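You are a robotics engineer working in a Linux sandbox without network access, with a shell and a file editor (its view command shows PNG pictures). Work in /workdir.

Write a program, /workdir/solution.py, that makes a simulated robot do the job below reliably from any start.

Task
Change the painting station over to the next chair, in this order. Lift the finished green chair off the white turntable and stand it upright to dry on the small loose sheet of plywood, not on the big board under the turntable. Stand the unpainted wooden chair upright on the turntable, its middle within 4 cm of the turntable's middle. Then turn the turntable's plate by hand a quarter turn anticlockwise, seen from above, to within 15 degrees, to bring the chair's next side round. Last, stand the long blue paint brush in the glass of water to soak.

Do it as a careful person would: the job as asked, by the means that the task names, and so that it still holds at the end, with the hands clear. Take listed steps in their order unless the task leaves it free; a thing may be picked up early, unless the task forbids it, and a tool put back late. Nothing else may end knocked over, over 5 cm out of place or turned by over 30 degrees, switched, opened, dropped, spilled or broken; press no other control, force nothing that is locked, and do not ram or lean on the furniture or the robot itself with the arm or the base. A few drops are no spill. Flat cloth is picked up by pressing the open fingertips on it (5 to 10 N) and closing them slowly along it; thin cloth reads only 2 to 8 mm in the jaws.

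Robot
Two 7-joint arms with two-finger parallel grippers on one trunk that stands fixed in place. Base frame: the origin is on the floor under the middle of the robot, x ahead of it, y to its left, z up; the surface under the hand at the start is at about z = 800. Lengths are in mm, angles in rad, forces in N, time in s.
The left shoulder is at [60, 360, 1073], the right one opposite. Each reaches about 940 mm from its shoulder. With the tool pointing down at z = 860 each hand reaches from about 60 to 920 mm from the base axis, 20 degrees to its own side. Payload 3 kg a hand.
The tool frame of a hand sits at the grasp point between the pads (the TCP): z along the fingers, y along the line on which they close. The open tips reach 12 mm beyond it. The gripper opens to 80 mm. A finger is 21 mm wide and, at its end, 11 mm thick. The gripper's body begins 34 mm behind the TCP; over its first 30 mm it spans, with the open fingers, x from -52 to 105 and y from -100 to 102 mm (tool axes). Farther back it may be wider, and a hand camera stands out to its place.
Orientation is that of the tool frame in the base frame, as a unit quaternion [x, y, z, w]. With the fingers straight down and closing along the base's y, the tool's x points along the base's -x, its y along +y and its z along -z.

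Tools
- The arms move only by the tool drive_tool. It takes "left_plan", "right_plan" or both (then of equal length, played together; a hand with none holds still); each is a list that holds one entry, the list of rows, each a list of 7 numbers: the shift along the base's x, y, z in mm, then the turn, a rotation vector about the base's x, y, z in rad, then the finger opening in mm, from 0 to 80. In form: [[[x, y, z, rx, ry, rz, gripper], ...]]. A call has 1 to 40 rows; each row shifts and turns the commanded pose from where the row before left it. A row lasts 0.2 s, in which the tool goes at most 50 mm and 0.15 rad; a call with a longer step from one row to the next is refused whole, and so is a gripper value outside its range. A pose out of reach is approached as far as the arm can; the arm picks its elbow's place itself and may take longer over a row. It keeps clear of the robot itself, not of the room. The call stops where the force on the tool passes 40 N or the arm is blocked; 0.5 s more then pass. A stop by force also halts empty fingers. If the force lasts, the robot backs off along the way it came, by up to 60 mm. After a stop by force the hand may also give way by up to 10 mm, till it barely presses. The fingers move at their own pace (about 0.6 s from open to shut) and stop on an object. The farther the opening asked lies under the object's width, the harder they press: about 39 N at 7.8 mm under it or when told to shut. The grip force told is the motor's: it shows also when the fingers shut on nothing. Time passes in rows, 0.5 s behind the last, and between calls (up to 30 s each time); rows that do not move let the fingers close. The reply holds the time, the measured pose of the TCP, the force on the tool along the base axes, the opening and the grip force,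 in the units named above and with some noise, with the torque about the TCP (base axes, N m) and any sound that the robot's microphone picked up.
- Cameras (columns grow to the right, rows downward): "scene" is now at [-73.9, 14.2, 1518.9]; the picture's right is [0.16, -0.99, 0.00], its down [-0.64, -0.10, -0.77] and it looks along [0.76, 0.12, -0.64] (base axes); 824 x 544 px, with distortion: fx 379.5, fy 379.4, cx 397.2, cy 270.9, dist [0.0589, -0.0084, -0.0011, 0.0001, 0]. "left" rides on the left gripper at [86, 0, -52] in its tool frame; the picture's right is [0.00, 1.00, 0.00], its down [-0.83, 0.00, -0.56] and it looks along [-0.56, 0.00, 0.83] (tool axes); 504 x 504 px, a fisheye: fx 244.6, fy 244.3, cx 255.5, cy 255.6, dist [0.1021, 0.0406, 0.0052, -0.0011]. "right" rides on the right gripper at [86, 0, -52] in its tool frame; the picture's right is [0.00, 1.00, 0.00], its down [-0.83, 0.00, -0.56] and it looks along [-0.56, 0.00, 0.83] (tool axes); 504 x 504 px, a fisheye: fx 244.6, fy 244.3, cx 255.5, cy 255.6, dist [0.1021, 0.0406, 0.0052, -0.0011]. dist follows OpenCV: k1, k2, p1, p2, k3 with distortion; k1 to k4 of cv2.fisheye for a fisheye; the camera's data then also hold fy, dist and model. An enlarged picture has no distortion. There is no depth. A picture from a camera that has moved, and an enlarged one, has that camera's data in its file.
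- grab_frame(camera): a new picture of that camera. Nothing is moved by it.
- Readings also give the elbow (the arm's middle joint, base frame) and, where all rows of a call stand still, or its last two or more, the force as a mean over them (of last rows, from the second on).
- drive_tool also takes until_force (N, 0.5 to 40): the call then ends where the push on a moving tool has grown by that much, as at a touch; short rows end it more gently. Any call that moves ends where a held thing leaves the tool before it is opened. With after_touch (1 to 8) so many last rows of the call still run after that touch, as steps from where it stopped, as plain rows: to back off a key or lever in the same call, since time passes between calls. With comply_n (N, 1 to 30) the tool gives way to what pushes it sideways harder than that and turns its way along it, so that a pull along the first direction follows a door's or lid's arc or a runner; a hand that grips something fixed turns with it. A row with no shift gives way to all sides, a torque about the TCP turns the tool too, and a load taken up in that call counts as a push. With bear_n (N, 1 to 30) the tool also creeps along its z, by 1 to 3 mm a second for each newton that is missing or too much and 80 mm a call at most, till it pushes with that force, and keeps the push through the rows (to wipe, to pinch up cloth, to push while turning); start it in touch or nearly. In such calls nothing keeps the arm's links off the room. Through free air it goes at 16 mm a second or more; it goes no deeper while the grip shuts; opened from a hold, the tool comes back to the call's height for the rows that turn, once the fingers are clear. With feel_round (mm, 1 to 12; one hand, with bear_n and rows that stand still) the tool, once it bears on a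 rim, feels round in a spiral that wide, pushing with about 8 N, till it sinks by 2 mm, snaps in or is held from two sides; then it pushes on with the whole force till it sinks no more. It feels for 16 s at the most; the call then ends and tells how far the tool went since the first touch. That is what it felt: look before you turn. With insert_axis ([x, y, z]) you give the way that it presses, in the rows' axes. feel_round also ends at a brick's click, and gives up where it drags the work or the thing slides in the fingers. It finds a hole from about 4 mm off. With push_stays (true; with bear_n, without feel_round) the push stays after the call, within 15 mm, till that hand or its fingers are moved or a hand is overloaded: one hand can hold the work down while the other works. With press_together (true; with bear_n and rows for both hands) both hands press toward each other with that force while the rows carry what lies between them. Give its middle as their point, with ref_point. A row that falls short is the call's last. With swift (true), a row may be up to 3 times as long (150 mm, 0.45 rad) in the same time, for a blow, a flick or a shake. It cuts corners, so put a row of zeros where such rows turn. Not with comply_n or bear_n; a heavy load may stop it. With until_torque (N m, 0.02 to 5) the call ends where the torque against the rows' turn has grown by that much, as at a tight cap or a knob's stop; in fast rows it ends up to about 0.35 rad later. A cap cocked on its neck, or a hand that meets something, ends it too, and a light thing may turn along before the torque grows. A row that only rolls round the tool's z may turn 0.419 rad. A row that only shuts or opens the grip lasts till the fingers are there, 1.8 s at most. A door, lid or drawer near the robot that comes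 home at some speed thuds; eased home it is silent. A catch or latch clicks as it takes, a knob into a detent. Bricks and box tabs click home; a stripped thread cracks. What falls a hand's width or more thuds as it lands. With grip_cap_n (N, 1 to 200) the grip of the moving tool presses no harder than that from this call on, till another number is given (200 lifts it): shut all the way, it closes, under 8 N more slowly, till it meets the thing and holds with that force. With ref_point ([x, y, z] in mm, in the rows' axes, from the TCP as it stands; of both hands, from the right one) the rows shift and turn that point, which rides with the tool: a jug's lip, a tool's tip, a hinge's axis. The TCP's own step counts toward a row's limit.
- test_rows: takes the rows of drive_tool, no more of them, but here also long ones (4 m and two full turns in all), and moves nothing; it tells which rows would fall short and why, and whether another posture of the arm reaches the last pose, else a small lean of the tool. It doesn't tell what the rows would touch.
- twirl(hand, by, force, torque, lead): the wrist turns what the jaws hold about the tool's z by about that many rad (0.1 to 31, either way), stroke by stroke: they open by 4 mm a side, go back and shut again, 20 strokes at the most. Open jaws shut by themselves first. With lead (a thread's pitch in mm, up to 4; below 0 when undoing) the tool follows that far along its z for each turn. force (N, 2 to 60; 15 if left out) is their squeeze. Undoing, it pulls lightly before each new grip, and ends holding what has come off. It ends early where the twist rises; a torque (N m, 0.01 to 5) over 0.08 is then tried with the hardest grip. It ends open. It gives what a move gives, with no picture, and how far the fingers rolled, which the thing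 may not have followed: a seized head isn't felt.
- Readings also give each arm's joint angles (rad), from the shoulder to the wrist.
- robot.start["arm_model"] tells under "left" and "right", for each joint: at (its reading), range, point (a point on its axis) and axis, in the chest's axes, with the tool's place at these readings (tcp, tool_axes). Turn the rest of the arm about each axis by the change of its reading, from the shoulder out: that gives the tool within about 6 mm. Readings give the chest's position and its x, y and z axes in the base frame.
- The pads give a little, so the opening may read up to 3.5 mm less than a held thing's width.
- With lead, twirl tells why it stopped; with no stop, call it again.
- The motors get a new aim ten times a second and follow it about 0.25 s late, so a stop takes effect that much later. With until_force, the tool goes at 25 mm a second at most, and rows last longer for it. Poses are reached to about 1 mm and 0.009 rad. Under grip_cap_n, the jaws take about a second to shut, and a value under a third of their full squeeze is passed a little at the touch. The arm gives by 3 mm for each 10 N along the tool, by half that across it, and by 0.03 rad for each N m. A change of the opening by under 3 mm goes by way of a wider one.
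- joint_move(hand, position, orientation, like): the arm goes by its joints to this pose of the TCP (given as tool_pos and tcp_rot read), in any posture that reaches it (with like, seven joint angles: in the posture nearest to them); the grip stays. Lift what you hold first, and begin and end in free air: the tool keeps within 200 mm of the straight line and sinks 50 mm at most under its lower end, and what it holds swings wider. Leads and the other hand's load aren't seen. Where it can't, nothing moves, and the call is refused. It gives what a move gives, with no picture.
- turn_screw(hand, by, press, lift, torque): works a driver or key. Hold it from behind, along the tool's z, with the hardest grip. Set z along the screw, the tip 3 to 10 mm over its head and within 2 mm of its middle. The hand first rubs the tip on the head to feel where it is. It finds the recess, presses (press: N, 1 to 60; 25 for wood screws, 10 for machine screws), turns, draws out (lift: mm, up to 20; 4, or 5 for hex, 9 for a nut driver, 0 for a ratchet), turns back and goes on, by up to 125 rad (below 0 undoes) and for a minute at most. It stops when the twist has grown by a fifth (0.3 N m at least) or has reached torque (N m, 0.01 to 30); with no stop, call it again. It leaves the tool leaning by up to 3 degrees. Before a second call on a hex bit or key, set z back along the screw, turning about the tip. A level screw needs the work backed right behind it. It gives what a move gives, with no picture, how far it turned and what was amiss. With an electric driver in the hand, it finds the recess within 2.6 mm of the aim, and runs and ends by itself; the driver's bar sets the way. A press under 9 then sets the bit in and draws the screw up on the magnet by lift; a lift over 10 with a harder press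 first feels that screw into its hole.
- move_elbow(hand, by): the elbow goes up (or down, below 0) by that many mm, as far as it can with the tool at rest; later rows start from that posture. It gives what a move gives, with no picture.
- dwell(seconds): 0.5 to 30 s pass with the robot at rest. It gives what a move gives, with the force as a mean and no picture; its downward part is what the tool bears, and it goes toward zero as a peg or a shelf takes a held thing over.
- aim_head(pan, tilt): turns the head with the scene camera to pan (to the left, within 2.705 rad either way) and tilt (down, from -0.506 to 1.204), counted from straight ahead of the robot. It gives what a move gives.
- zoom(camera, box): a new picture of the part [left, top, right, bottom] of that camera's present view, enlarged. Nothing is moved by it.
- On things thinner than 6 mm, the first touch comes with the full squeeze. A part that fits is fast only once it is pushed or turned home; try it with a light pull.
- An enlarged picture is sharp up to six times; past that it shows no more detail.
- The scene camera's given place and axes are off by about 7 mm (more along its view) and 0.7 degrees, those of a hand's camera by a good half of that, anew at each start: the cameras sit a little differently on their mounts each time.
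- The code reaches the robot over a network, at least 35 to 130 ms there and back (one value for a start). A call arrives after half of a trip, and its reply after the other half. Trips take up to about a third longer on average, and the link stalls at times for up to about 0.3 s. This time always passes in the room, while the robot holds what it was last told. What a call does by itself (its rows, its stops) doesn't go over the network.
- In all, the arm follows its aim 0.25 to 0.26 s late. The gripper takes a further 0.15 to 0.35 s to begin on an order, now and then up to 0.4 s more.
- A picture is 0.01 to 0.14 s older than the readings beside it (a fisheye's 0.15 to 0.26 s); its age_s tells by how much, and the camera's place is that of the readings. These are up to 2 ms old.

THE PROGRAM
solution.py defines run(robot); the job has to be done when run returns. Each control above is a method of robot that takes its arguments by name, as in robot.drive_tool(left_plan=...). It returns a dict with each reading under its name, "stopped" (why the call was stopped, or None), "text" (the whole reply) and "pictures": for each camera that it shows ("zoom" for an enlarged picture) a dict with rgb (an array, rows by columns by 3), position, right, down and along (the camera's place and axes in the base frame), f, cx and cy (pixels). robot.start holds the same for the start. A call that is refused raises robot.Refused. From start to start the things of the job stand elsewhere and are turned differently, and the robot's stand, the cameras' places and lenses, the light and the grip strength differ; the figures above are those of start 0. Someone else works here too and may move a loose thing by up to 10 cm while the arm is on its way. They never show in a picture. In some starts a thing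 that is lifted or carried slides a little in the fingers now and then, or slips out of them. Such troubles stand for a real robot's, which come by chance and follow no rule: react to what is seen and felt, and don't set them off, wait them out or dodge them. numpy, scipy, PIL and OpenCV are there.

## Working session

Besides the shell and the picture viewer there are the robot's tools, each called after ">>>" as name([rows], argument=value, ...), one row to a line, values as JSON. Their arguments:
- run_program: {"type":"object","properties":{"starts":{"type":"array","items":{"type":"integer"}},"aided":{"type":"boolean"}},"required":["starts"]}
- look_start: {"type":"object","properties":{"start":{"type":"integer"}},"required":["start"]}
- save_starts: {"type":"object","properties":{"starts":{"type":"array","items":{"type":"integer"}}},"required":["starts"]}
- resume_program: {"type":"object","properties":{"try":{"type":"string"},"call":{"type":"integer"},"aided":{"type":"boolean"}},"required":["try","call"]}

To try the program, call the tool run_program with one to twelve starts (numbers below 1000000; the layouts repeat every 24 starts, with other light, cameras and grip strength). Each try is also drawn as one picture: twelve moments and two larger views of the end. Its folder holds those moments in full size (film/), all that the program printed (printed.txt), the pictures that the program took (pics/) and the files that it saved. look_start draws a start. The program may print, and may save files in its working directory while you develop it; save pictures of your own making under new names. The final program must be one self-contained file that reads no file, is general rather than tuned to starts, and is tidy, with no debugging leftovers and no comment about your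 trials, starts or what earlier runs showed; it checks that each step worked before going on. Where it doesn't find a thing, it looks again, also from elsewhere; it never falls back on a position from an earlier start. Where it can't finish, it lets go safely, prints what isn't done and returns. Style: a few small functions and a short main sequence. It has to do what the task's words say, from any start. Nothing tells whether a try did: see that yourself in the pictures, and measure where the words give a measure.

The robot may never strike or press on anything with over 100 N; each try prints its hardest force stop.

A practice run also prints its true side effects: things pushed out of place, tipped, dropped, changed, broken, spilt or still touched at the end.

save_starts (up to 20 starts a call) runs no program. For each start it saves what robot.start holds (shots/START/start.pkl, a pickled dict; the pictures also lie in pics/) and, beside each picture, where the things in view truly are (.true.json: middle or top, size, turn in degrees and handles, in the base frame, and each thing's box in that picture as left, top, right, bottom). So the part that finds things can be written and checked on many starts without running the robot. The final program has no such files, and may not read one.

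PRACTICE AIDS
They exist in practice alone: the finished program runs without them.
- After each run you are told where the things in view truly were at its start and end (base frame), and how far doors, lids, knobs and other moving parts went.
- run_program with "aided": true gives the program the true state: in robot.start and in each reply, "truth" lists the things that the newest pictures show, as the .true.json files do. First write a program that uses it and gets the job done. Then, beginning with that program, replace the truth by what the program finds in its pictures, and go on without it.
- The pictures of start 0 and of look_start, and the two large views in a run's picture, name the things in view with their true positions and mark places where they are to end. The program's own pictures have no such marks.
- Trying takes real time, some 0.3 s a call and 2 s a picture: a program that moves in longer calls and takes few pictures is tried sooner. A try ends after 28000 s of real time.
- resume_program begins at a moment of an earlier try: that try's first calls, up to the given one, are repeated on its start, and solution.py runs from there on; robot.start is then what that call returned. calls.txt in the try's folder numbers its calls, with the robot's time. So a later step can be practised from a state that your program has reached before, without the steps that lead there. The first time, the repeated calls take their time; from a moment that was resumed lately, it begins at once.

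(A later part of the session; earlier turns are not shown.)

```bash
cd /workdir; wc -l src/*; cat src/d_vision.py src/e_find.py
```

```text
  117 src/a_geom.py
  144 src/b_arm.py
  213 src/c_things.py
  213 src/d_vision.py
   70 src/e_find.py
  107 src/f_station.py
  180 src/g_eyes.py
  355 src/h_hand.py
   79 src/m_main.py
 1478 total

# ---------------------------------------------------------------- seeing

def ramp(values, low, high):
    return np.clip((values - low) / (high - low), 0, 1)


def disc(size):
    return cv2.getStructuringElement(cv2.MORPH_ELLIPSE, (size, size))


def log_channels(rgb):
    return cv2.split(np.log(cv2.GaussianBlur(rgb.astype(np.float32), (0, 0), 0.7) + 12))


def colour_cast(rgb):
    """How much redder than blue the picture's white things look."""
    r, g, b = [channel[rgb[..., 2] <= 250] for channel in log_channels(rgb)]
    return float(np.percentile((r - b)[r + g + b >= np.percentile(r + g + b, 55)], 35))


def grain(colour):
    """The way in which edges run near each pixel: cosine and sine of twice their angle, faded where they are weak."""
    dx, dy = [cv2.Sobel(colour, cv2.CV_32F, *order, scale=0.125) for order in ((1, 0), (0, 1))]
    xx, yy, xy = [cv2.GaussianBlur((a * b).sum(2), (0, 0), 2) for a, b in ((dx, dx), (dy, dy), (dx, dy))]
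    return cv2.merge([yy - xx, -2 * xy]) / (xx + yy + 0.012 ** 2)[..., None]


def likeness(a, b):
    return unit(a.ravel()) @ unit(b.ravel())


def cue_maps(rgb, cast):
    """Maps from 0 to 1 of what each pixel looks like, and the colour channels in which edges are sought."""
    r, g, b = log_channels(rgb)
    light, warm = (r + g + b) / 3, r - b - cast
    blue_clipped, red_clipped = rgb[..., 2] > 250, rgb[..., 0] > 252
    warm = np.where(blue_clipped, np.minimum(warm, 0), np.where(red_clipped, 1.5, 1) * warm).astype(np.float32)
    white = np.abs(warm) < 0.08
    white &= light >= np.percentile(light[white], 30)
    light, green, teal, sky = [channel - np.median(channel[white]) for channel in
                               (light, g - (r + b) / 2, cv2.blur(g - r, (3, 3)), cv2.blur(b - g, (3, 3)))]
    greenness, colour = green - np.abs(warm) / 2, cv2.merge([light * 0.5, warm * 1.5, green])
    change = np.linalg.norm(cv2.morphologyEx(cv2.blur(colour, (3, 3)), cv2.MORPH_GRADIENT, disc(7)), axis=2)
    maps = {'edge': ramp(change, 0.04, 0.15),
            'warm': ramp(warm, 0.08, 0.2) * ramp(-greenness, -0.15, -0.05),
            'wood': ramp(warm, 0.05, 0.13) * ramp(-greenness, -0.15, -0.05),
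            'blue': ramp(-warm, 0.15, 0.45) * ramp(-greenness, -0.1, 0),
            'green': ramp(greenness, 0.04, 0.18),
            'black': ramp(-light, 0.55, 1.0),
            'pale': ramp(-np.abs(warm + 0.05), -0.25, -0.15) * ramp(light, -0.8, -0.5),
            'water': ramp(teal, 0.015, 0.04) * ramp(-teal, -0.2, -0.14) * ramp(-np.abs(sky - 0.02), -0.1, -0.06),
            'thin line': ramp(cv2.morphologyEx(light, cv2.MORPH_BLACKHAT, disc(9)), 0.03, 0.35) ** 0.7,
            'crease': ramp(cv2.morphologyEx(cv2.blur(light, (3, 3)), cv2.MORPH_BLACKHAT, disc(25)), 0, 0.8) ** 0.6
            * cv2.erode(ramp(-np.abs(warm), -0.25, -0.12), disc(11)),
            'grain': grain(colour)}
    return maps, colour


class View:
    """A hand camera's picture; `mount` corrects the camera's given pose, `clear` marks the pixels that tell."""

    def __init__(self, picture, cast, mount=np.eye(4)):
        self.maps, self.colour = cue_maps(picture['rgb'], cast)
        self.picture, self.camera = picture, frame(picture['position'], picture['down'], picture['along']) @ mount
        self.centre, self.focal = np.float32([[picture['cx'], picture['cy']], [picture['f'], picture['fy']]])
        size = self.colour.shape[:2]
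        off = np.abs(np.indices(size).T / size - 0.5).T
        self.clear = np.float32((off.max(0) < 0.488) & (np.hypot(*off) < 0.56))

    def bend(self, angle):
        """The fisheye's radius in the picture, in focal lengths, for rays at these angles."""
        return angle * np.polyval(np.float32([*self.picture['dist'][::-1], 1]), angle * angle)

    def project(self, points, poses=np.eye(4)):
        """Pixel places of the points, at a pose or at each of a row of poses."""
        rows = np.moveaxis(np.float32(np.linalg.inv(self.camera) @ poses)[..., :3, :], -2, 0)
        x, y, z = rows @ np.float32([*points.T, np.ones(len(points))])
        radius = np.sqrt(x * x + y * y) + 1e-6
        scale = self.bend(np.arctan2(radius, z)) / radius
        return np.stack([c + f * scale * along for c, f, along in zip(self.centre, self.focal, (x, y))], -1)

    def past(self, *things):
        """The same view without the pixels that the things cover."""
        rows, columns = self.clear.shape
        flat = (grid(np.arange(1, rows, 3), np.arange(1, columns, 3))[:, ::-1] - self.centre) / self.focal
        angles = np.linspace(0, 1.6, 50)
        angle = np.interp(np.linalg.norm(flat, axis=1, keepdims=True), self.bend(angles), angles)
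        rays, hidden = np.c_[unit(flat) * np.sin(angle), np.cos(angle)], np.zeros(len(flat), bool)
        for thing in things:
            camera = np.linalg.solve(thing.pose, self.camera)
            hidden |= thing.covers(camera[:3, 3], moved(camera, rays))
        hidden = cv2.resize(np.uint8(hidden).reshape(len(range(1, rows, 3)), -1), (columns, rows))
        view = copy.copy(self)
        view.clear = self.clear * (1 - cv2.dilate(hidden, disc(5)))
        return view

    def shows(self, points):
        return sample(self.clear, self.project(points)[:, None])[:, 0] > 0.5

    def share(self, thing, at):
        """How much of the thing is in view at that pose."""
        return self.shows(moved(at, thing.edges[:, 0])).mean()


def sample(image, uv):
    """The image's values at rows of pixel places."""
    return np.concatenate([cv2.remap(image, rows.astype(np.float32), None, cv2.INTER_LINEAR)
                           for rows in np.array_split(uv, len(uv) // 30000 + 1)])


def rate(view, thing, poses, every=1):
    """How well the thing's probes match the picture at each pose; about 1 at best."""
    if len(poses) > 5000:
        return np.concatenate([rate(view, thing, half, every) for half in np.array_split(poses, 2)])
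    total = 0.0
    for points, cue, weight in thing.probes:
        uv = view.project(points[::every], poses)
        clear = sample(view.clear, uv)
        total = total + weight * (sample(view.maps[cue], uv) * clear).mean(1) / (0.25 + 0.75 * clear.mean(1))
    if len(thing.bars):
        a, b = np.moveaxis(view.project(thing.bars.reshape(-1, 3), poses).reshape(len(poses), -1, 2, 2), 2, 0)
        dx, dy = np.moveaxis(b - a, -1, 0)
        way = np.stack([dx * dx - dy * dy, 2 * dx * dy], -1) / (dx * dx + dy * dy + 30)[..., None]
        seen = [sample(view.maps['grain'], a + share * (b - a)) for share in ((0.5,) if every > 1 else (0.25, 0.75))]
        total = total + 1.5 * (np.mean(seen, axis=0) * way).sum(2).mean(1)
    return total


def polish(view, thing, start, spread):
    """Best-rated pose near start, and its rating; spread gives the freedom along and about the thing's axes."""
    def changed(by):
        return start @ pose(thing.heart[0] + by[..., :3], by[..., 3:]) @ pose(-thing.heart[0])

    mean = np.zeros(6)
    for draws in np.random.default_rng(0).normal(size=(7, 160, 6)):
        steps = mean + draws * spread
        best = steps[np.argsort(rate(view, thing, changed(steps)))[-20:]]
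        mean, spread = best.mean(0), best.std(0) * 1.15
    return changed(mean), rate(view, thing, changed(mean)[None])[0]


def likeliest(view, thing, poses, count):
    """The best-rated poses, no two of them alike."""
    if not len(poses):
        return []
    if len(poses) > 20000:
        poses = poses[np.argsort(rate(view, thing, poses, 4))[-20000:]]
    poses, picked = poses[np.argsort(-rate(view, thing, poses))[:3000]], []
    while len(poses) and len(picked) < count:
        picked.append(poses[0].copy())
        poses = poses[thing.shift(poses, poses[0]) > 25]
    return picked


def silhouette(view, thing, at):
    """Visible points of the thing's outline, and for each a point just outside it, in the thing's frame."""
    eye = np.linalg.solve(at, view.camera[:, 3])[:3]
    points, along = thing.edges[:, 0], thing.edges[:, 1]
    across = np.cross(along, unit(points - eye))
    side, end_on = 0.7 * unit(across), np.linalg.norm(across, axis=1) < 0.5
    one, other = thing.covers(eye, points + side), thing.covers(eye, points - side)
    keep = (one != other) & ~end_on & view.shows(moved(at, points))
    return points[keep], (points + np.where(one[:, None], -side, side))[keep]


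def fit(view, thing, start, spread, pivot=np.eye(4), reaches=(8, 6, 4, 3, 2, 2)):
    """Draws the thing's outline onto the picture's edges; returns the pose and the share of the outline found.

    spread: the freedom along and about the axes of the pivot, a frame on the thing; reaches: pixels searched.
    """
    def changed(by):
        return start @ pivot @ pose(by[..., :3], by[..., 3:]) @ np.linalg.inv(pivot)

    step, nudges = np.zeros(6), np.diag([0.5] * 3 + [0.005] * 3)
    for reach in reaches:
        at = changed(step)
        points, outside = silhouette(view, thing, at)
        if len(points) < 12:
            return start, 0.0
        uv = view.project(points, at)
        outward = view.project(outside, at) - uv
        normal = unit(outward)
        offsets = np.arange(-reach - 1, reach + 1.1, 0.5)
        profile = sample(view.colour, uv[:, None] + offsets[:, None] * normal[:, None])
        strength, offsets = np.linalg.norm(profile[:, 4:] - profile[:, :-4], axis=2), offsets[2:-2]
        vote = (strength * np.exp(-0.3 * (offsets / reach) ** 2) + 1e-4) ** 8
        miss = vote @ offsets / vote.sum(1)
        clear = ramp(strength.max(1), 0.02, 0.08)
        weight = clear / (1 + (3 * miss / reach) ** 2) / reach ** 2
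        J = ((view.project(points, changed(step + nudges)) - uv) * normal).sum(2).T / nudges.diagonal()
        prior = np.diag(1 / (np.array(spread) + 1e-6) ** 2)
        step = step + np.linalg.solve(J.T * weight @ J + prior, J.T * weight @ miss - prior @ step)
    found = clear * (np.abs(miss) < np.maximum(1, 1.2 * np.linalg.norm(outward, axis=1)))
    return changed(step), float(np.average(found, weights=1 / (cdist(uv, uv) < 8).sum(1)))


def calibrate(picture, tool):
    """Correction of the hand camera's given pose, from where its picture shows the open finger pads."""
    view, pads = View(picture, colour_cast(picture['rgb'])), make_pads()
    near = likeliest(view, pads, tool @ pose(grid(*[np.arange(-9, 9.1, 1.5)] * 3)), 1)[0]
    seen, share = fit(view, pads, near, (5, 5, 5, 0.004, 0.004, 0.004), reaches=(10, 10, 8, 6, 4, 3, 2, 2))
    return np.linalg.inv(view.camera) @ tool @ np.linalg.inv(seen) @ view.camera, share


def find_wall(view, shoulder, hand):
    """Pose of the wall, from the dark crease where it meets the table, to the right of the hand."""
    wall, origin = make_wall(), shoulder * (1, 1, 0) + TABLE_Z * Z
    turns, offsets = grid(np.arange(-70, 70.1, 1), np.arange(100, 520, 6)).T
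    poses = pose(origin) @ spin(Z, turns) @ pose(-offsets[:, None] * Y)
    poses = poses[np.einsum('na,na->n', hand - poses[:, :3, 3], poses[:, :3, 1]) > 70]
    return polish(view, wall, likeliest(view, wall, poses, 1)[0], np.array([0, 5, 0, 0, 0, 0.01]))



# ---------------------------------------------------------------- finding a thing in a picture

def resting(view, thing, spots, rest):
    """Poses in which the thing could lie that way on the spots, as far as the picture allows."""
    heart, cue = thing.heart
    centres = spots + (max(0.0, -moved(rest, thing.corners)[:, 2].min()) + rest[2, :3] @ heart) * Z
    if cue and len(centres):
        centres = centres[(sample(view.maps[cue], view.project(centres)[:, None])[:, 0] > 0.15) | ~view.shows(centres)]
    turns = spin(Z, np.arange(0, 360, thing.steps[1])) @ rest @ pose(-heart)
    return (pose(centres)[:, None] @ turns).reshape(-1, 4, 4) if len(centres) else turns[:0]


def match(view, thing, start, spread, pivot=np.eye(4)):
    """The pose to which the outline is drawn from start, and its score."""
    at, share = fit(view, thing, start, spread, pivot)
    points, outside = silhouette(view, thing, at)
    if not len(thing.bars) or len(points) < 12:
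        return at, (share + rate(view, thing, at[None])[0]) / 2 if share else 0.0
    uv = view.project(points, at)
    outward = view.project(outside, at) - uv
    outward = unit(outward) * np.maximum(1.5, 2 * np.linalg.norm(outward, axis=1, keepdims=True))
    within, without = sample(view.maps[thing.probes[0][1]], np.array([uv - outward, uv + 1.5 * outward])).mean(1)
    return at, 0.8 * share + 0.2 * within - 0.1 * without


def best_of(sightings):
    return max(sightings, key=lambda sighting: sighting[1], default=(None, 0.0))


def settle(view, thing, start):
    """Refines a likely pose and returns it with its score; a level pose stays level."""
    turn = 0.0 if thing.steps[1] == 360 else 0.15
    if not thing.outlined:
        return polish(view, thing, start, np.array([3, 3, 0, 0, 0, turn / 5]))
    return match(view, thing, start, (15, 15, 0, 0, 0, turn) if is_level(start) else (10, 10, 10, turn, turn, turn))


def spot(view, thing, poses, count=8):
    """Best pose of the thing in the picture, starting from the likeliest of these, and its score."""
    best = best_of([settle(view, thing, start) for start in likeliest(view, thing, poses, count)])
    if thing.outlined and best[1] > 0.4:
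        nudges = np.concatenate([spin(Z, [-12, 0, 12]), pose(7 * np.array([X, Y, -X, -Y]))])
        best = best_of([best] + [settle(view, thing, best[0] @ nudge) for nudge in nudges])
    return best


def spot_fallen(view, chair, spots):
    """Best pose and score of a chair that lies flat on one of the spots, or is tilted in any way near a likely one."""
    def likely(rests, spots, count):
        ways = (resting(view, chair, spots, rest) for rest in rests)
        return np.array([at for poses in ways for at in likeliest(view, chair, poses, count)])

    lying = likely(chair.rests, spots, 8)
    if not len(lying):
        return None, 0.0
    seats = moved(np.array(likeliest(view, chair, lying, 12)), chair.heart[0][None])[:, 0]
    leaning = likely(LEANINGS, spots[cdist(spots[:, :2], seats[:, :2]).min(1) < 50][::3], 4)
    leaning = [polish(view, chair, at, np.repeat([6, 0.15], 3))[0] for at in likeliest(view, chair, leaning, 80)]
    return best_of(spot(view, chair, np.array(poses), 30) for poses in (lying, leaning))


def slips(view, chair, tool, hold):
    """Likely poses of a chair that has slid or swung between the pads since it had that hold."""
    slides, swings = grid((0, 10, 20, 32), np.arange(-50, 51, 10)).T
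    sagged = tool @ pose(np.outer(slides, -tool[2, :3] * (1, 0, 1))) @ spin(Y, swings) @ np.linalg.inv(hold)
    shifts = pose(grid(range(-32, 33, 4), [0], range(-32, 33, 4)))[:, None] @ spin(Y, range(-51, 52, 3))
    likely = likeliest(view, chair, tool @ shifts.reshape(-1, 4, 4) @ np.linalg.inv(hold), 6)
    return [*sagged, *[polish(view, chair, at, np.repeat([3, 0.04], 3))[0] for at in likely]]
```

```bash
cd /workdir; cat src/h_hand.py src/m_main.py
```

```text
# ---------------------------------------------------------------- carrying

# Ways to set a thing down: its poses on a base, the poses from which the base is looked at before, and their costs.
Goals = namedtuple('Goals', 'base poses lookouts costs')
# Which of a thing's grasps to use, the posture from which to come down to it, and where to take the thing.
Plan = namedtuple('Plan', 'index hover goals cost')


def backed(tool):
    """The tool drawn back from a grasp, though never downward."""
    return hoisted(tool @ pose(-70 * Z), np.zeros((1, 3)), tool[..., 2, 3])


def plan_carry(room, q, thing, grasp, goals):
    """The way from posture q with the thing in hand: (tool poses from the lift to the goal, which goal, cost)."""
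    arm, start = room.arm, room.arm.forward(q[None])[0][0]
    corners = moved(np.linalg.inv(grasp.tool), thing.corners)
    ends = goals.base.pose @ goals.poses @ grasp.tool
    hands = moved(ends, PALM)
    roomy = (goals.base.distance(hands).min(1) > 6) & (hands[..., 2].min(1) > TABLE_Z + 15)
    which = np.flatnonzero(np.isfinite(goals.costs) & roomy)
    if len(which):
        postures, strain = arm.postures(ends[which])
        gaps = room.clearances(postures, grasp.opening, thing, ignored=thing).min(1)
        which = which[np.isfinite(strain) & (gaps > -30)]
    ends = ends[which]
    load = moved(start, corners)
    floor = PLATE_Z if room.turntable.distance(load).min() < 25 else TABLE_Z
    neighbour = min(room.turntable, room.glass, key=lambda other: other.distance(load).min())
    away = unit((load.mean(0) - neighbour.pose[:3, 3]) * (1, 1, 0))
    for extra, aside in ((0, 0), (70, 0), (0, 80), (70, 140), (150, 0)) if len(which) else ():
        lookouts = pose(extra * Z) @ goals.base.pose @ goals.lookouts[which] @ grasp.tool
        level = max(moved(lookouts, corners)[..., 2].min(), floor + 55 + extra)
        lift = pose(aside * away) @ hoisted(start, corners, level)
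        overs = pose((lookouts - ends)[:, 2:3, 3] * Z) @ ends
        up, effort_up = arm.follow(q, [start[None], lift[None]])
        if effort_up[0] + tightness(room.load_clearances(up[0], thing, grasp.tool, 0), True) == np.inf:
            continue
        there, effort = arm.follow(up[0, -1], [np.broadcast_to(lift, ends.shape), lookouts, overs])
        down, effort_down = arm.follow(there[:, -1], [overs, ends, backed(ends), hoisted(backed(ends), HAND, HIGH + 5)])

        def surcharge(i):
            cost = tightness(room.load_clearances(there[i], thing, grasp.tool, 22), True)
            if np.isfinite(cost):
                way = np.vstack([up[0], there[i], down[i]])
                cost += tightness(room.clearances(way, grasp.opening, thing, ignored=thing), True)
            return cost

        i, cost = cheapest(goals.costs[which] + (extra + aside) / 150 + effort + effort_down / 2, surcharge)
        if i is not None:
            return [lift, lookouts[i], overs[i], ends[i]], which[i], cost
    return None, None, np.inf


def plan_pick(room, thing, goals):
    """The best grasp with which the thing can be brought to one of the goals; its cost is inf if there is none."""
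    arm = room.arm
    tools = thing.pose @ np.array([grasp.tool for grasp in thing.grasps])
    stepped = [room.on_step(tool, grasp.opening) for tool, grasp in zip(tools, thing.grasps)]
    which = np.flatnonzero((moved(tools, PALM)[..., 2].min(1) > TABLE_Z + 15) & ~np.array(stepped))
    if not len(which):
        return Plan(None, None, goals, np.inf)
    tools = tools[which]
    q, costs = arm.postures(tools)
    tracks, effort = arm.follow(q, [tools, backed(tools), hoisted(backed(tools), HAND, HIGH + 5)])
    costs += effort + [thing.grasps[k].cost for k in which] + 1.5 * np.maximum(0, -tools[:, 2, 0])

    def surcharge(i):
        grasp = thing.grasps[which[i]]
        near = tightness(room.clearances(tracks[i], grasp.opening, thing))
        return near + 0.5 * plan_carry(room, q[i], thing, grasp, goals)[2] if np.isfinite(near) else near

    i, cost = cheapest(costs, surcharge, 4)
    return Plan(None, None, goals, cost) if i is None else Plan(which[i], tracks[i, -1], goals, cost)


def free_places(room, thing, rest=np.eye(4)):
    """Goals on the bare table or board, to put a thing down in that way and take it anew; a few for each heading."""
    ahead, aside, turns = grid(np.arange(-560, -190, 60), np.arange(-50, 500, 60), np.arange(0, 360, 45)).T
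    corners = moved(rest, thing.corners)
    rest = pose(-np.r_[corners[:, :2].mean(0), corners[:, 2].min()]) @ rest
    poses = pose(np.c_[ahead, aside, 0 * ahead]) @ spin(Z, turns) @ rest
    points = moved(room.board.pose @ poses, thing.edges[::3, 0])
    free = np.min([other.distance(points).min(1) for other in room.obstacles(thing)], axis=0)
    off_sheet, off_board = [flat.distance(points * (1, 1, 0) + (TABLE_Z - 20) * Z) for flat in (room.sheet, room.board)]
    on_board, margin = off_board.max(1) < -10, 45 if thing is room.brush else 15
    even = (off_sheet.min(1) > margin + 10) & (on_board | (off_board.min(1) > margin))
    poses[on_board, 2, 3] += BOARD_Z - TABLE_Z
    handy = -poses[:, 0, 0] if thing is room.brush else -poses[:, 0, 1] - poses[:, 0, 2]
    elsewhere = thing.shift(room.board.pose @ poses, thing.pose) > 60
    costs = 1 - handy / 2 + 2 * np.maximum(0, 1 - free / 160)
    costs = np.where(even & elsewhere & (free > 40), costs, np.inf).reshape(-1, 8)
    costs[np.argsort(np.argsort(costs, 0), 0) >= 7] = np.inf
    return Goals(room.board, poses, pose(60 * Z) @ poses, costs.ravel())


def onward_costs(room, thing, places, goals):
    """What it would cost to take the thing on to the goals, for a few of the likeliest places; else inf."""
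    here, costs = thing.pose, np.full(len(places.costs), np.inf)
    for i in np.argsort(places.costs)[:min(24, np.isfinite(places.costs).sum())]:
        thing.pose = places.base.pose @ places.poses[i]
        if np.isfinite(costs).sum() < 6:
            costs[i] = plan_pick(room, thing, goals).cost
    thing.pose = here
    return costs


def plan_move(room, thing, goals):
    """A plan that takes the thing to a goal or, where that is awkward, first to a free place."""
    plans = [plan_pick(room, thing, goals)]
    for rest in [np.eye(4), *thing.rests[:4 * int(thing.pose[2, 2] < 0.9)]] if plans[0].cost > 5 else []:
        places = free_places(room, thing, rest)
        plans.append(plan_pick(room, thing, places))
        if plans[-1].index is not None:
            face_down = rest[2, 2] < -0.5
            costs = onward_costs(room, thing, places, free_places(room, thing) if face_down else goals)
            plan = plan_pick(room, thing, places._replace(costs=np.where(costs < plans[0].cost - 2.5, costs, np.inf)))
            if plan.index is not None:
                return plan
    return next((plan for plan in plans if plan.index is not None), None)


def pushes(room, thing, count=20000):
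    """The likeliest poses for the shut fingertips beside the thing, the ways to push it from them, and their costs."""
    draw, points, ways = np.random.default_rng(), moved(thing.pose, thing.edges[:, 0]), spin(Z, range(0, 360, 10))
    floor = max(TABLE_Z, points[:, 2].min())
    lengthwise = np.ptp(points @ ways[:, :3, 0].T, axis=0)
    way_costs = 3 * room.crowding(thing, pose(65 * ways[:, :3, 0]) @ thing.pose) + lengthwise / 150
    way, spots = draw.choice(np.argsort(way_costs)[:12], count), draw.choice(points, count)
    behind, sideways, forward, yaw = draw.uniform((12, -0.3, 0, -55), (28, 0.3, 0.55, 55), (count, 4)).T
    yaw[::5] += 180
    tools = pose(spots) @ ways[way] @ pose(-np.outer(behind, X), np.c_[sideways, forward, 0 * yaw])
    tools = hoisted(tools @ spin(Z, yaw) @ spin(X, 180), fingers(0), floor)
    lever = np.abs(((spots - points.mean(0)) * ways[way, :3, 1]).sum(1))
    wedging = (forward ** 2 + sideways ** 2) * (4 + 8 * np.abs(np.sin(np.radians(yaw))))
    costs = way_costs[way] + (lever + spots[:, 2] - floor) / 60 + wedging
    hands = moved(tools, np.vstack([PALM, fingers(0)]))
    around = [other.distance(hands).min(1) for other in room.obstacles(thing)]
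    which = np.flatnonzero((np.min(around, axis=0) > 2) & (hands[:, :len(PALM), 2].min(1) > floor + 12))[:3000]
    hands = np.hstack([hands[which], moved(tools[which], box_skin((-10.5, -11, -8), (10.5, 11, 12), 4))])
    gaps = np.min([thing.distance(hands + up * Z).min(1) for up in range(0, 100, 20)], axis=0)
    costs = np.where(gaps > 2, costs[which] + np.maximum(0, 9 - gaps) / 5, np.inf)
    which = which[np.argsort(costs)[:400]]
    return tools[which], ways[way[which], :3, 0], np.sort(costs)[:400]


def plan_push(room, thing):
    """A stroke of the shut fingertips that takes the thing toward free space: (posture above, first and last pose)."""
    arm, (firsts, ways, costs) = room.arm, pushes(room, thing)
    lasts = pose(85 * ways) @ firsts
    q, strain = arm.postures(firsts)
    up, effort_up = arm.follow(q, [firsts, hoisted(firsts, HAND, HIGH + 5)])
    on, effort_on = arm.follow(q, [firsts, lasts, hoisted(lasts, HAND, HIGH + 5)])
    tracks, effort = np.hstack([up, on]), effort_up + effort_on / 2
    i, _ = cheapest(costs + strain + effort,
                    lambda i: tightness(room.clearances(tracks[i], 0, thing, ignored=thing) + 4))
    if i is None:
        raise Failed(f'there is no way to take the {thing.name}')
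    return up[i, -1], firsts[i], lasts[i]


def touch_down(arm, target, before, beyond, step=0.6):
    """Lowers the tool; tells whether it met something between so far before and beyond the target."""
    if arm.go(pose(before * Z) @ target, step=4, until_force=3):
        return False
    return bool(arm.go(pose(-beyond * Z) @ target, step=step, until_force=2.2))


def approach(room, eyes, thing, grasp, hover):
    """Brings the hand to just before the grasp, making sure twice that the thing is still there."""
    planned = thing.pose
    found_again = thing.missed_at is not None and thing.shift(thing.missed_at, planned) < 15
    room.travel(hover)
    for close in (False, True):
        if close:
            room.arm.opening = grasp.opening
            room.arm.reach(backed(thing.pose @ grasp.tool))
        view = eyes.look()
        eyes.notice(view, thing)
        if close or view.share(thing, planned) > 0.8:
            if not (eyes.track(view, thing) or found_again) or thing.shift(thing.pose, planned) > 25:
                thing.missed_at = planned
                raise Failed(f'the {thing.name} is not where it was')


def pick(room, eyes, thing, plan):
    """Takes the thing as planned, and notes the grasp as it came out."""
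    arm, grasp = room.arm, thing.grasps[plan.index]
    thing.grasps[plan.index] = grasp._replace(cost=grasp.cost + 0.4)
    approach(room, eyes, thing, grasp, plan.hover)
    target = thing.pose @ grasp.tool
    try:
        if thing is room.brush:
            touch_down(arm, target, 8, 3.5)
        else:
            arm.go(target, step=4, until_force=3)
        if apart(arm.tool, target, HAND) > 8:
            raise Failed(f'the hand did not get round the {thing.name}')
        if arm.state['stopped']:
            arm.go(pose(0.8 * Z) @ arm.tool)
        width = arm.grip(0)
        if width < 2.5 or abs(width - grasp.width) > 4.5:
            raise Failed(f'the jaws closed to {width:.0f} mm, not on the {thing.name}')
    except Failed:
        thing.grasps = [other._replace(cost=other.cost + (np.linalg.norm((other.tool - grasp.tool)[:, 3]) < 25))
                        for other in thing.grasps]
        release(room, grasp.opening)
        raise
    thing.hold = grasp._replace(tool=np.linalg.solve(thing.pose, arm.tool))
    if thing.outlined:
        eyes.note_hold(thing)


def holding(arm, thing):
    """Tells whether the thing is still in the jaws, and brings its pose up to date with the hand's."""
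    if thing.hold:
        thing.pose = arm.tool @ np.linalg.inv(thing.hold.tool)
        if arm.read('width') < max(2.5, thing.hold.width - 10):
            thing.hold = None
    return bool(thing.hold)


def check_hold(room, eyes, thing):
    """Looks how the thing sits in the jaws now; returns the picture."""
    view = eyes.look()
    if thing.outlined:
        thing.hold = thing.hold._replace(tool=eyes.hold_of(view, thing))
    if not holding(room.arm, thing):
        raise Failed(f'the {thing.name} has slipped out')
    return view


def carry(room, eyes, thing, goals):
    """Takes the held thing near a goal and looks at both; returns the goal's pose."""
    arm, seen = room.arm, goals.base is room.board
    for count in range(4):
        higher = pose(70 * Z * (count == 1 and not seen))
        raised = goals._replace(lookouts=higher @ goals.lookouts)
        stops, goal, _ = plan_carry(room, arm.joints, thing, thing.hold, raised)
        if stops is None:
            continue
        arm.reach(stops[0], step=10)
        arm.reach(stops[1], step=25)
        view = check_hold(room, eyes, thing)
        eyes.notice(view, thing, goals.base)
        seen = goals.base is room.board or eyes.track(view, goals.base) or seen
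        place = goals.base.pose @ goals.poses[goal]
        if (seen or count) and apart(place @ thing.hold.tool, stops[3], HAND) < 30:
            return place
    raise Failed(f'there is no way to set the {thing.name} down')


def put(room, eyes, thing, goals):
    """Sets the held thing down at one of the goals, and lets go of it once it rests there."""
    arm = room.arm
    for _ in range(3 if thing.outlined else 1):
        place = carry(room, eyes, thing, goals)
        end = place @ thing.hold.tool
        arm.reach(pose((arm.tool - end)[2, 3] * Z) @ end)
        rests = touch_down(arm, end, 30, 24, step=1.2)
        check_hold(room, eyes, thing)
        if rests and thing.shift(pose((place - thing.pose)[2, 3] * Z) @ thing.pose, place) < 28:
            release(room, thing.hold.opening)
            thing.pose, thing.hold = place, None
            return
    raise Failed(f'the {thing.name} did not come to rest where it should')


def release(room, opening):
    room.arm.grip(opening)
    room.arm.go(backed(room.arm.tool), step=10)
    room.rise()


def put_aside(room, eyes, thing):
    """Gets rid of the thing gently if it is still held: on a free place, upright or lying, or else straight below."""
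    for rest in [np.eye(4), *thing.rests[:3]]:
        if holding(room.arm, thing):
            with suppress(Failed):
                put(room, eyes, thing, free_places(room, thing, rest))
    if holding(room.arm, thing):
        room.arm.go(pose(-300 * Z) @ room.arm.tool, step=3, until_force=2.5)
        opening, thing.hold = thing.hold.opening, None
        release(room, opening)


def push_clear(room, thing):
    """Pushes the thing out of a place where the hand can't take it."""
    arm, (hover, first, last) = room.arm, plan_push(room, thing)
    room.travel(hover)
    arm.grip(0)
    arm.reach(pose(70 * Z) @ first)
    touch_down(arm, first, 16, 2)
    arm.go(pose(2 * Z) @ arm.tool)
    start = arm.tool
    arm.go(pose((last - first)[:3, 3]) @ start, step=4, until_force=5)
    thing.pose = pose(0.7 * (arm.tool - start)[:3, 3] * (1, 1, 0)) @ thing.pose
    arm.go(pose(70 * Z - 0.1 * (last - first)[:3, 3]) @ arm.tool, step=6, until_force=5)


def bring(room, eyes, thing, goals, arrived):
    """Moves the thing to one of the goals, trying again till it is seen to have arrived."""
    for _ in range(16):
        try:
            plan = plan_move(room, thing, goals)
            if plan is None:
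                push_clear(room, thing)
            else:
                pick(room, eyes, thing, plan)
                put(room, eyes, thing, plan.goals)
        except Failed as trouble:
            print(f'Trying again: {trouble}')
            put_aside(room, eyes, thing)
        eyes.locate(thing)
        if arrived():
            return
    raise Failed(f'the {thing.name} could not be put in its place')


def plan_drag(room, degrees):
    """An arc for the shut fingertips near the plate's rim, pulling rather than shoving: (posture above, tool poses)."""
    arm, centre = room.arm, room.turntable.pose[:3, 3] * (1, 1, 0) + PLATE_Z * Z
    outward = np.degrees(np.arctan2(*(centre - arm.shoulder)[1::-1]))
    middles, tilts, yaws, shares = grid(outward + np.arange(100, 261, 10), (45, 55, 65), range(-30, 31, 15), (0, 0.4)).T
    arcs = []
    for turn in np.linspace(-degrees / 2, degrees / 2, int(abs(degrees) / 3) + 2):
        radius = PLATE_RADIUS - 15 - abs(degrees / 2 - turn) / 8  # widening, so that the tips can only slip backward
        tips = (pose(centre) @ spin(Z, middles + turn) @ pose((radius, 0, 15.5)))[:, :3, 3]
        arcs.append(pose(tips) @ spin(Z, outward + yaws + shares * turn) @ spin(Y, 180 - tilts) @ spin(Z, 180))
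    arcs = np.array(arcs)
    shove = (unit(np.diff(arcs[..., :3, 3], axis=0)) * arcs[1:, :, :3, 2]).sum(2).max(0)
    first, last = hoisted(pose(30 * Z) @ arcs[[0, -1]] @ pose(-20 * Z), HAND, HIGH + 5)
    q, strain = arm.postures(first)
    tracks, effort = arm.follow(q, [first, pose(30 * Z) @ arcs[0], *arcs[::4], arcs[-1], pose(30 * Z) @ arcs[-1], last])
    i, _ = cheapest(strain + effort + np.abs(tilts - 50) / 60 + np.maximum(0, shove),
                    lambda i: tightness(room.clearances(tracks[i], 0, room.turntable)))
    if i is None:
        raise Failed("the plate's rim is out of reach")
    return q[i], arcs[:, i]


def drag_plate(room, degrees):
    """Turns the plate by about that much."""
    arm, centre, (hover, arc) = room.arm, room.turntable.pose[:3, 3], plan_drag(room, degrees)
    room.travel(hover)
    arm.grip(0)
    arm.reach(pose(30 * Z) @ arc[0])
    if touch_down(arm, arc[0], 9, 6):
        path = pose((arm.tool - arc[0])[2, 3] * Z) @ arc[np.r_[0, 0, 0, :len(arc), -1]]
        arm.drive(path, bear_n=4, insert_axis=[0, 0, -1])
        room.wooden.pose = pose(centre, np.radians(degrees) * Z) @ pose(-centre) @ room.wooden.pose
    arm.go(pose(30 * Z) @ arm.tool, step=6)
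    arm.go(hoisted(arm.tool @ pose(-20 * Z), HAND, HIGH + 5))


# ---------------------------------------------------------------- the job

def standing(chair, level):
    return chair.pose[2, 2] > 0.98 and abs(chair.pose[2, 3] - level) < 12


def move_green_chair(room, eyes):
    along, turns = grid((0, -30, 30), np.arange(0, 360, 15)).T
    poses = pose(np.outer(along, X) + (SHEET_Z - TABLE_Z) * Z) @ spin(Z, turns) @ pose(-6 * Y)

    def arrived():
        feet = moved(np.linalg.inv(room.sheet.pose) @ room.green.pose, grid((-34, 34), (-29, 42), [0]))
        return standing(room.green, SHEET_Z) and (np.abs(feet[:, :2]) < (104, 74)).all()

    bring(room, eyes, room.green, Goals(room.sheet, poses, pose(60 * Z) @ poses, np.abs(along) / 40), arrived)


def off_centre(room):
    return np.linalg.norm((room.wooden.pose - room.turntable.pose)[:2, 3])


def move_wooden_chair(room, eyes):
    nearer, turns = grid((0, 10, 20), np.arange(0, 360, 15)).T
    towards = unit((room.arm.shoulder - room.turntable.pose[:3, 3]) * (1, 1, 0))
    poses = pose(np.outer(nearer, towards) + (PLATE_Z - TABLE_Z) * Z) @ spin(Z, turns)
    bring(room, eyes, room.wooden, Goals(room.turntable, poses, pose(55 * Z) @ poses, nearer / 15),
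          lambda: standing(room.wooden, PLATE_Z) and off_centre(room) < 30)


def turn_plate(room, eyes):
    """Turns the plate a quarter turn; the chair on it shows how far it has gone."""
    wanted = heading(room.wooden.pose) + 90
    for _ in range(5):
        missing = (wanted - heading(room.wooden.pose) + 180) % 360 - 180
        if abs(missing) < 6:
            return
        try:
            drag_plate(room, np.clip(missing, -95, 95))
        except Failed as trouble:
            print(f'Trying again: {trouble}')
        eyes.locate(room.wooden)
        if not standing(room.wooden, PLATE_Z) or off_centre(room) > 36:
            raise Failed('the wooden chair has left the middle of the plate')
    raise Failed('the plate did not turn as far as it should')


def soak_brush(room, eyes):
    turns, slopes, sides = grid(np.arange(0, 360, 20), (72, 62), (-110, 110)).T
    tips = np.outer(32 / np.tan(np.radians(slopes)), X) + 8 * Z
    poses = spin(Z, turns) @ pose(tips) @ spin(Y, slopes) @ pose(-112.5 * X)
    lookouts = pose(115 * Z) @ poses @ pose(np.outer(sides, Y) + 70 * Z)

    def arrived():
        tip = moved(np.linalg.inv(room.glass.pose) @ room.brush.pose, 112.5 * X[None])[0]
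        return room.brush.pose[2, 0] < -0.6 and np.hypot(*tip[:2]) < GLASS_RADIUS + 10

    bring(room, eyes, room.brush, Goals(room.glass, poses, lookouts, (72 - slopes) / 30), arrived)


def run(robot):
    room = Room(robot)
    eyes = Eyes(room)
    steps = [(move_green_chair, 'stand the green chair on the plywood sheet'),
             (move_wooden_chair, 'stand the wooden chair on the turntable'),
             (turn_plate, 'turn the plate a quarter turn'),
             (soak_brush, 'stand the brush in the glass')]
    try:
        eyes.get_bearings()
        room.park_idle_arm()
        eyes.survey()
        while steps:
            steps[0][0](room, eyes)
            print(f'Done: {steps.pop(0)[1]}')
    except Failed as trouble:
        print(f'Gave up: {trouble}. Not done: ' + '; '.join(text for _, text in steps))
        with suppress(Failed):
            room.rise()
```

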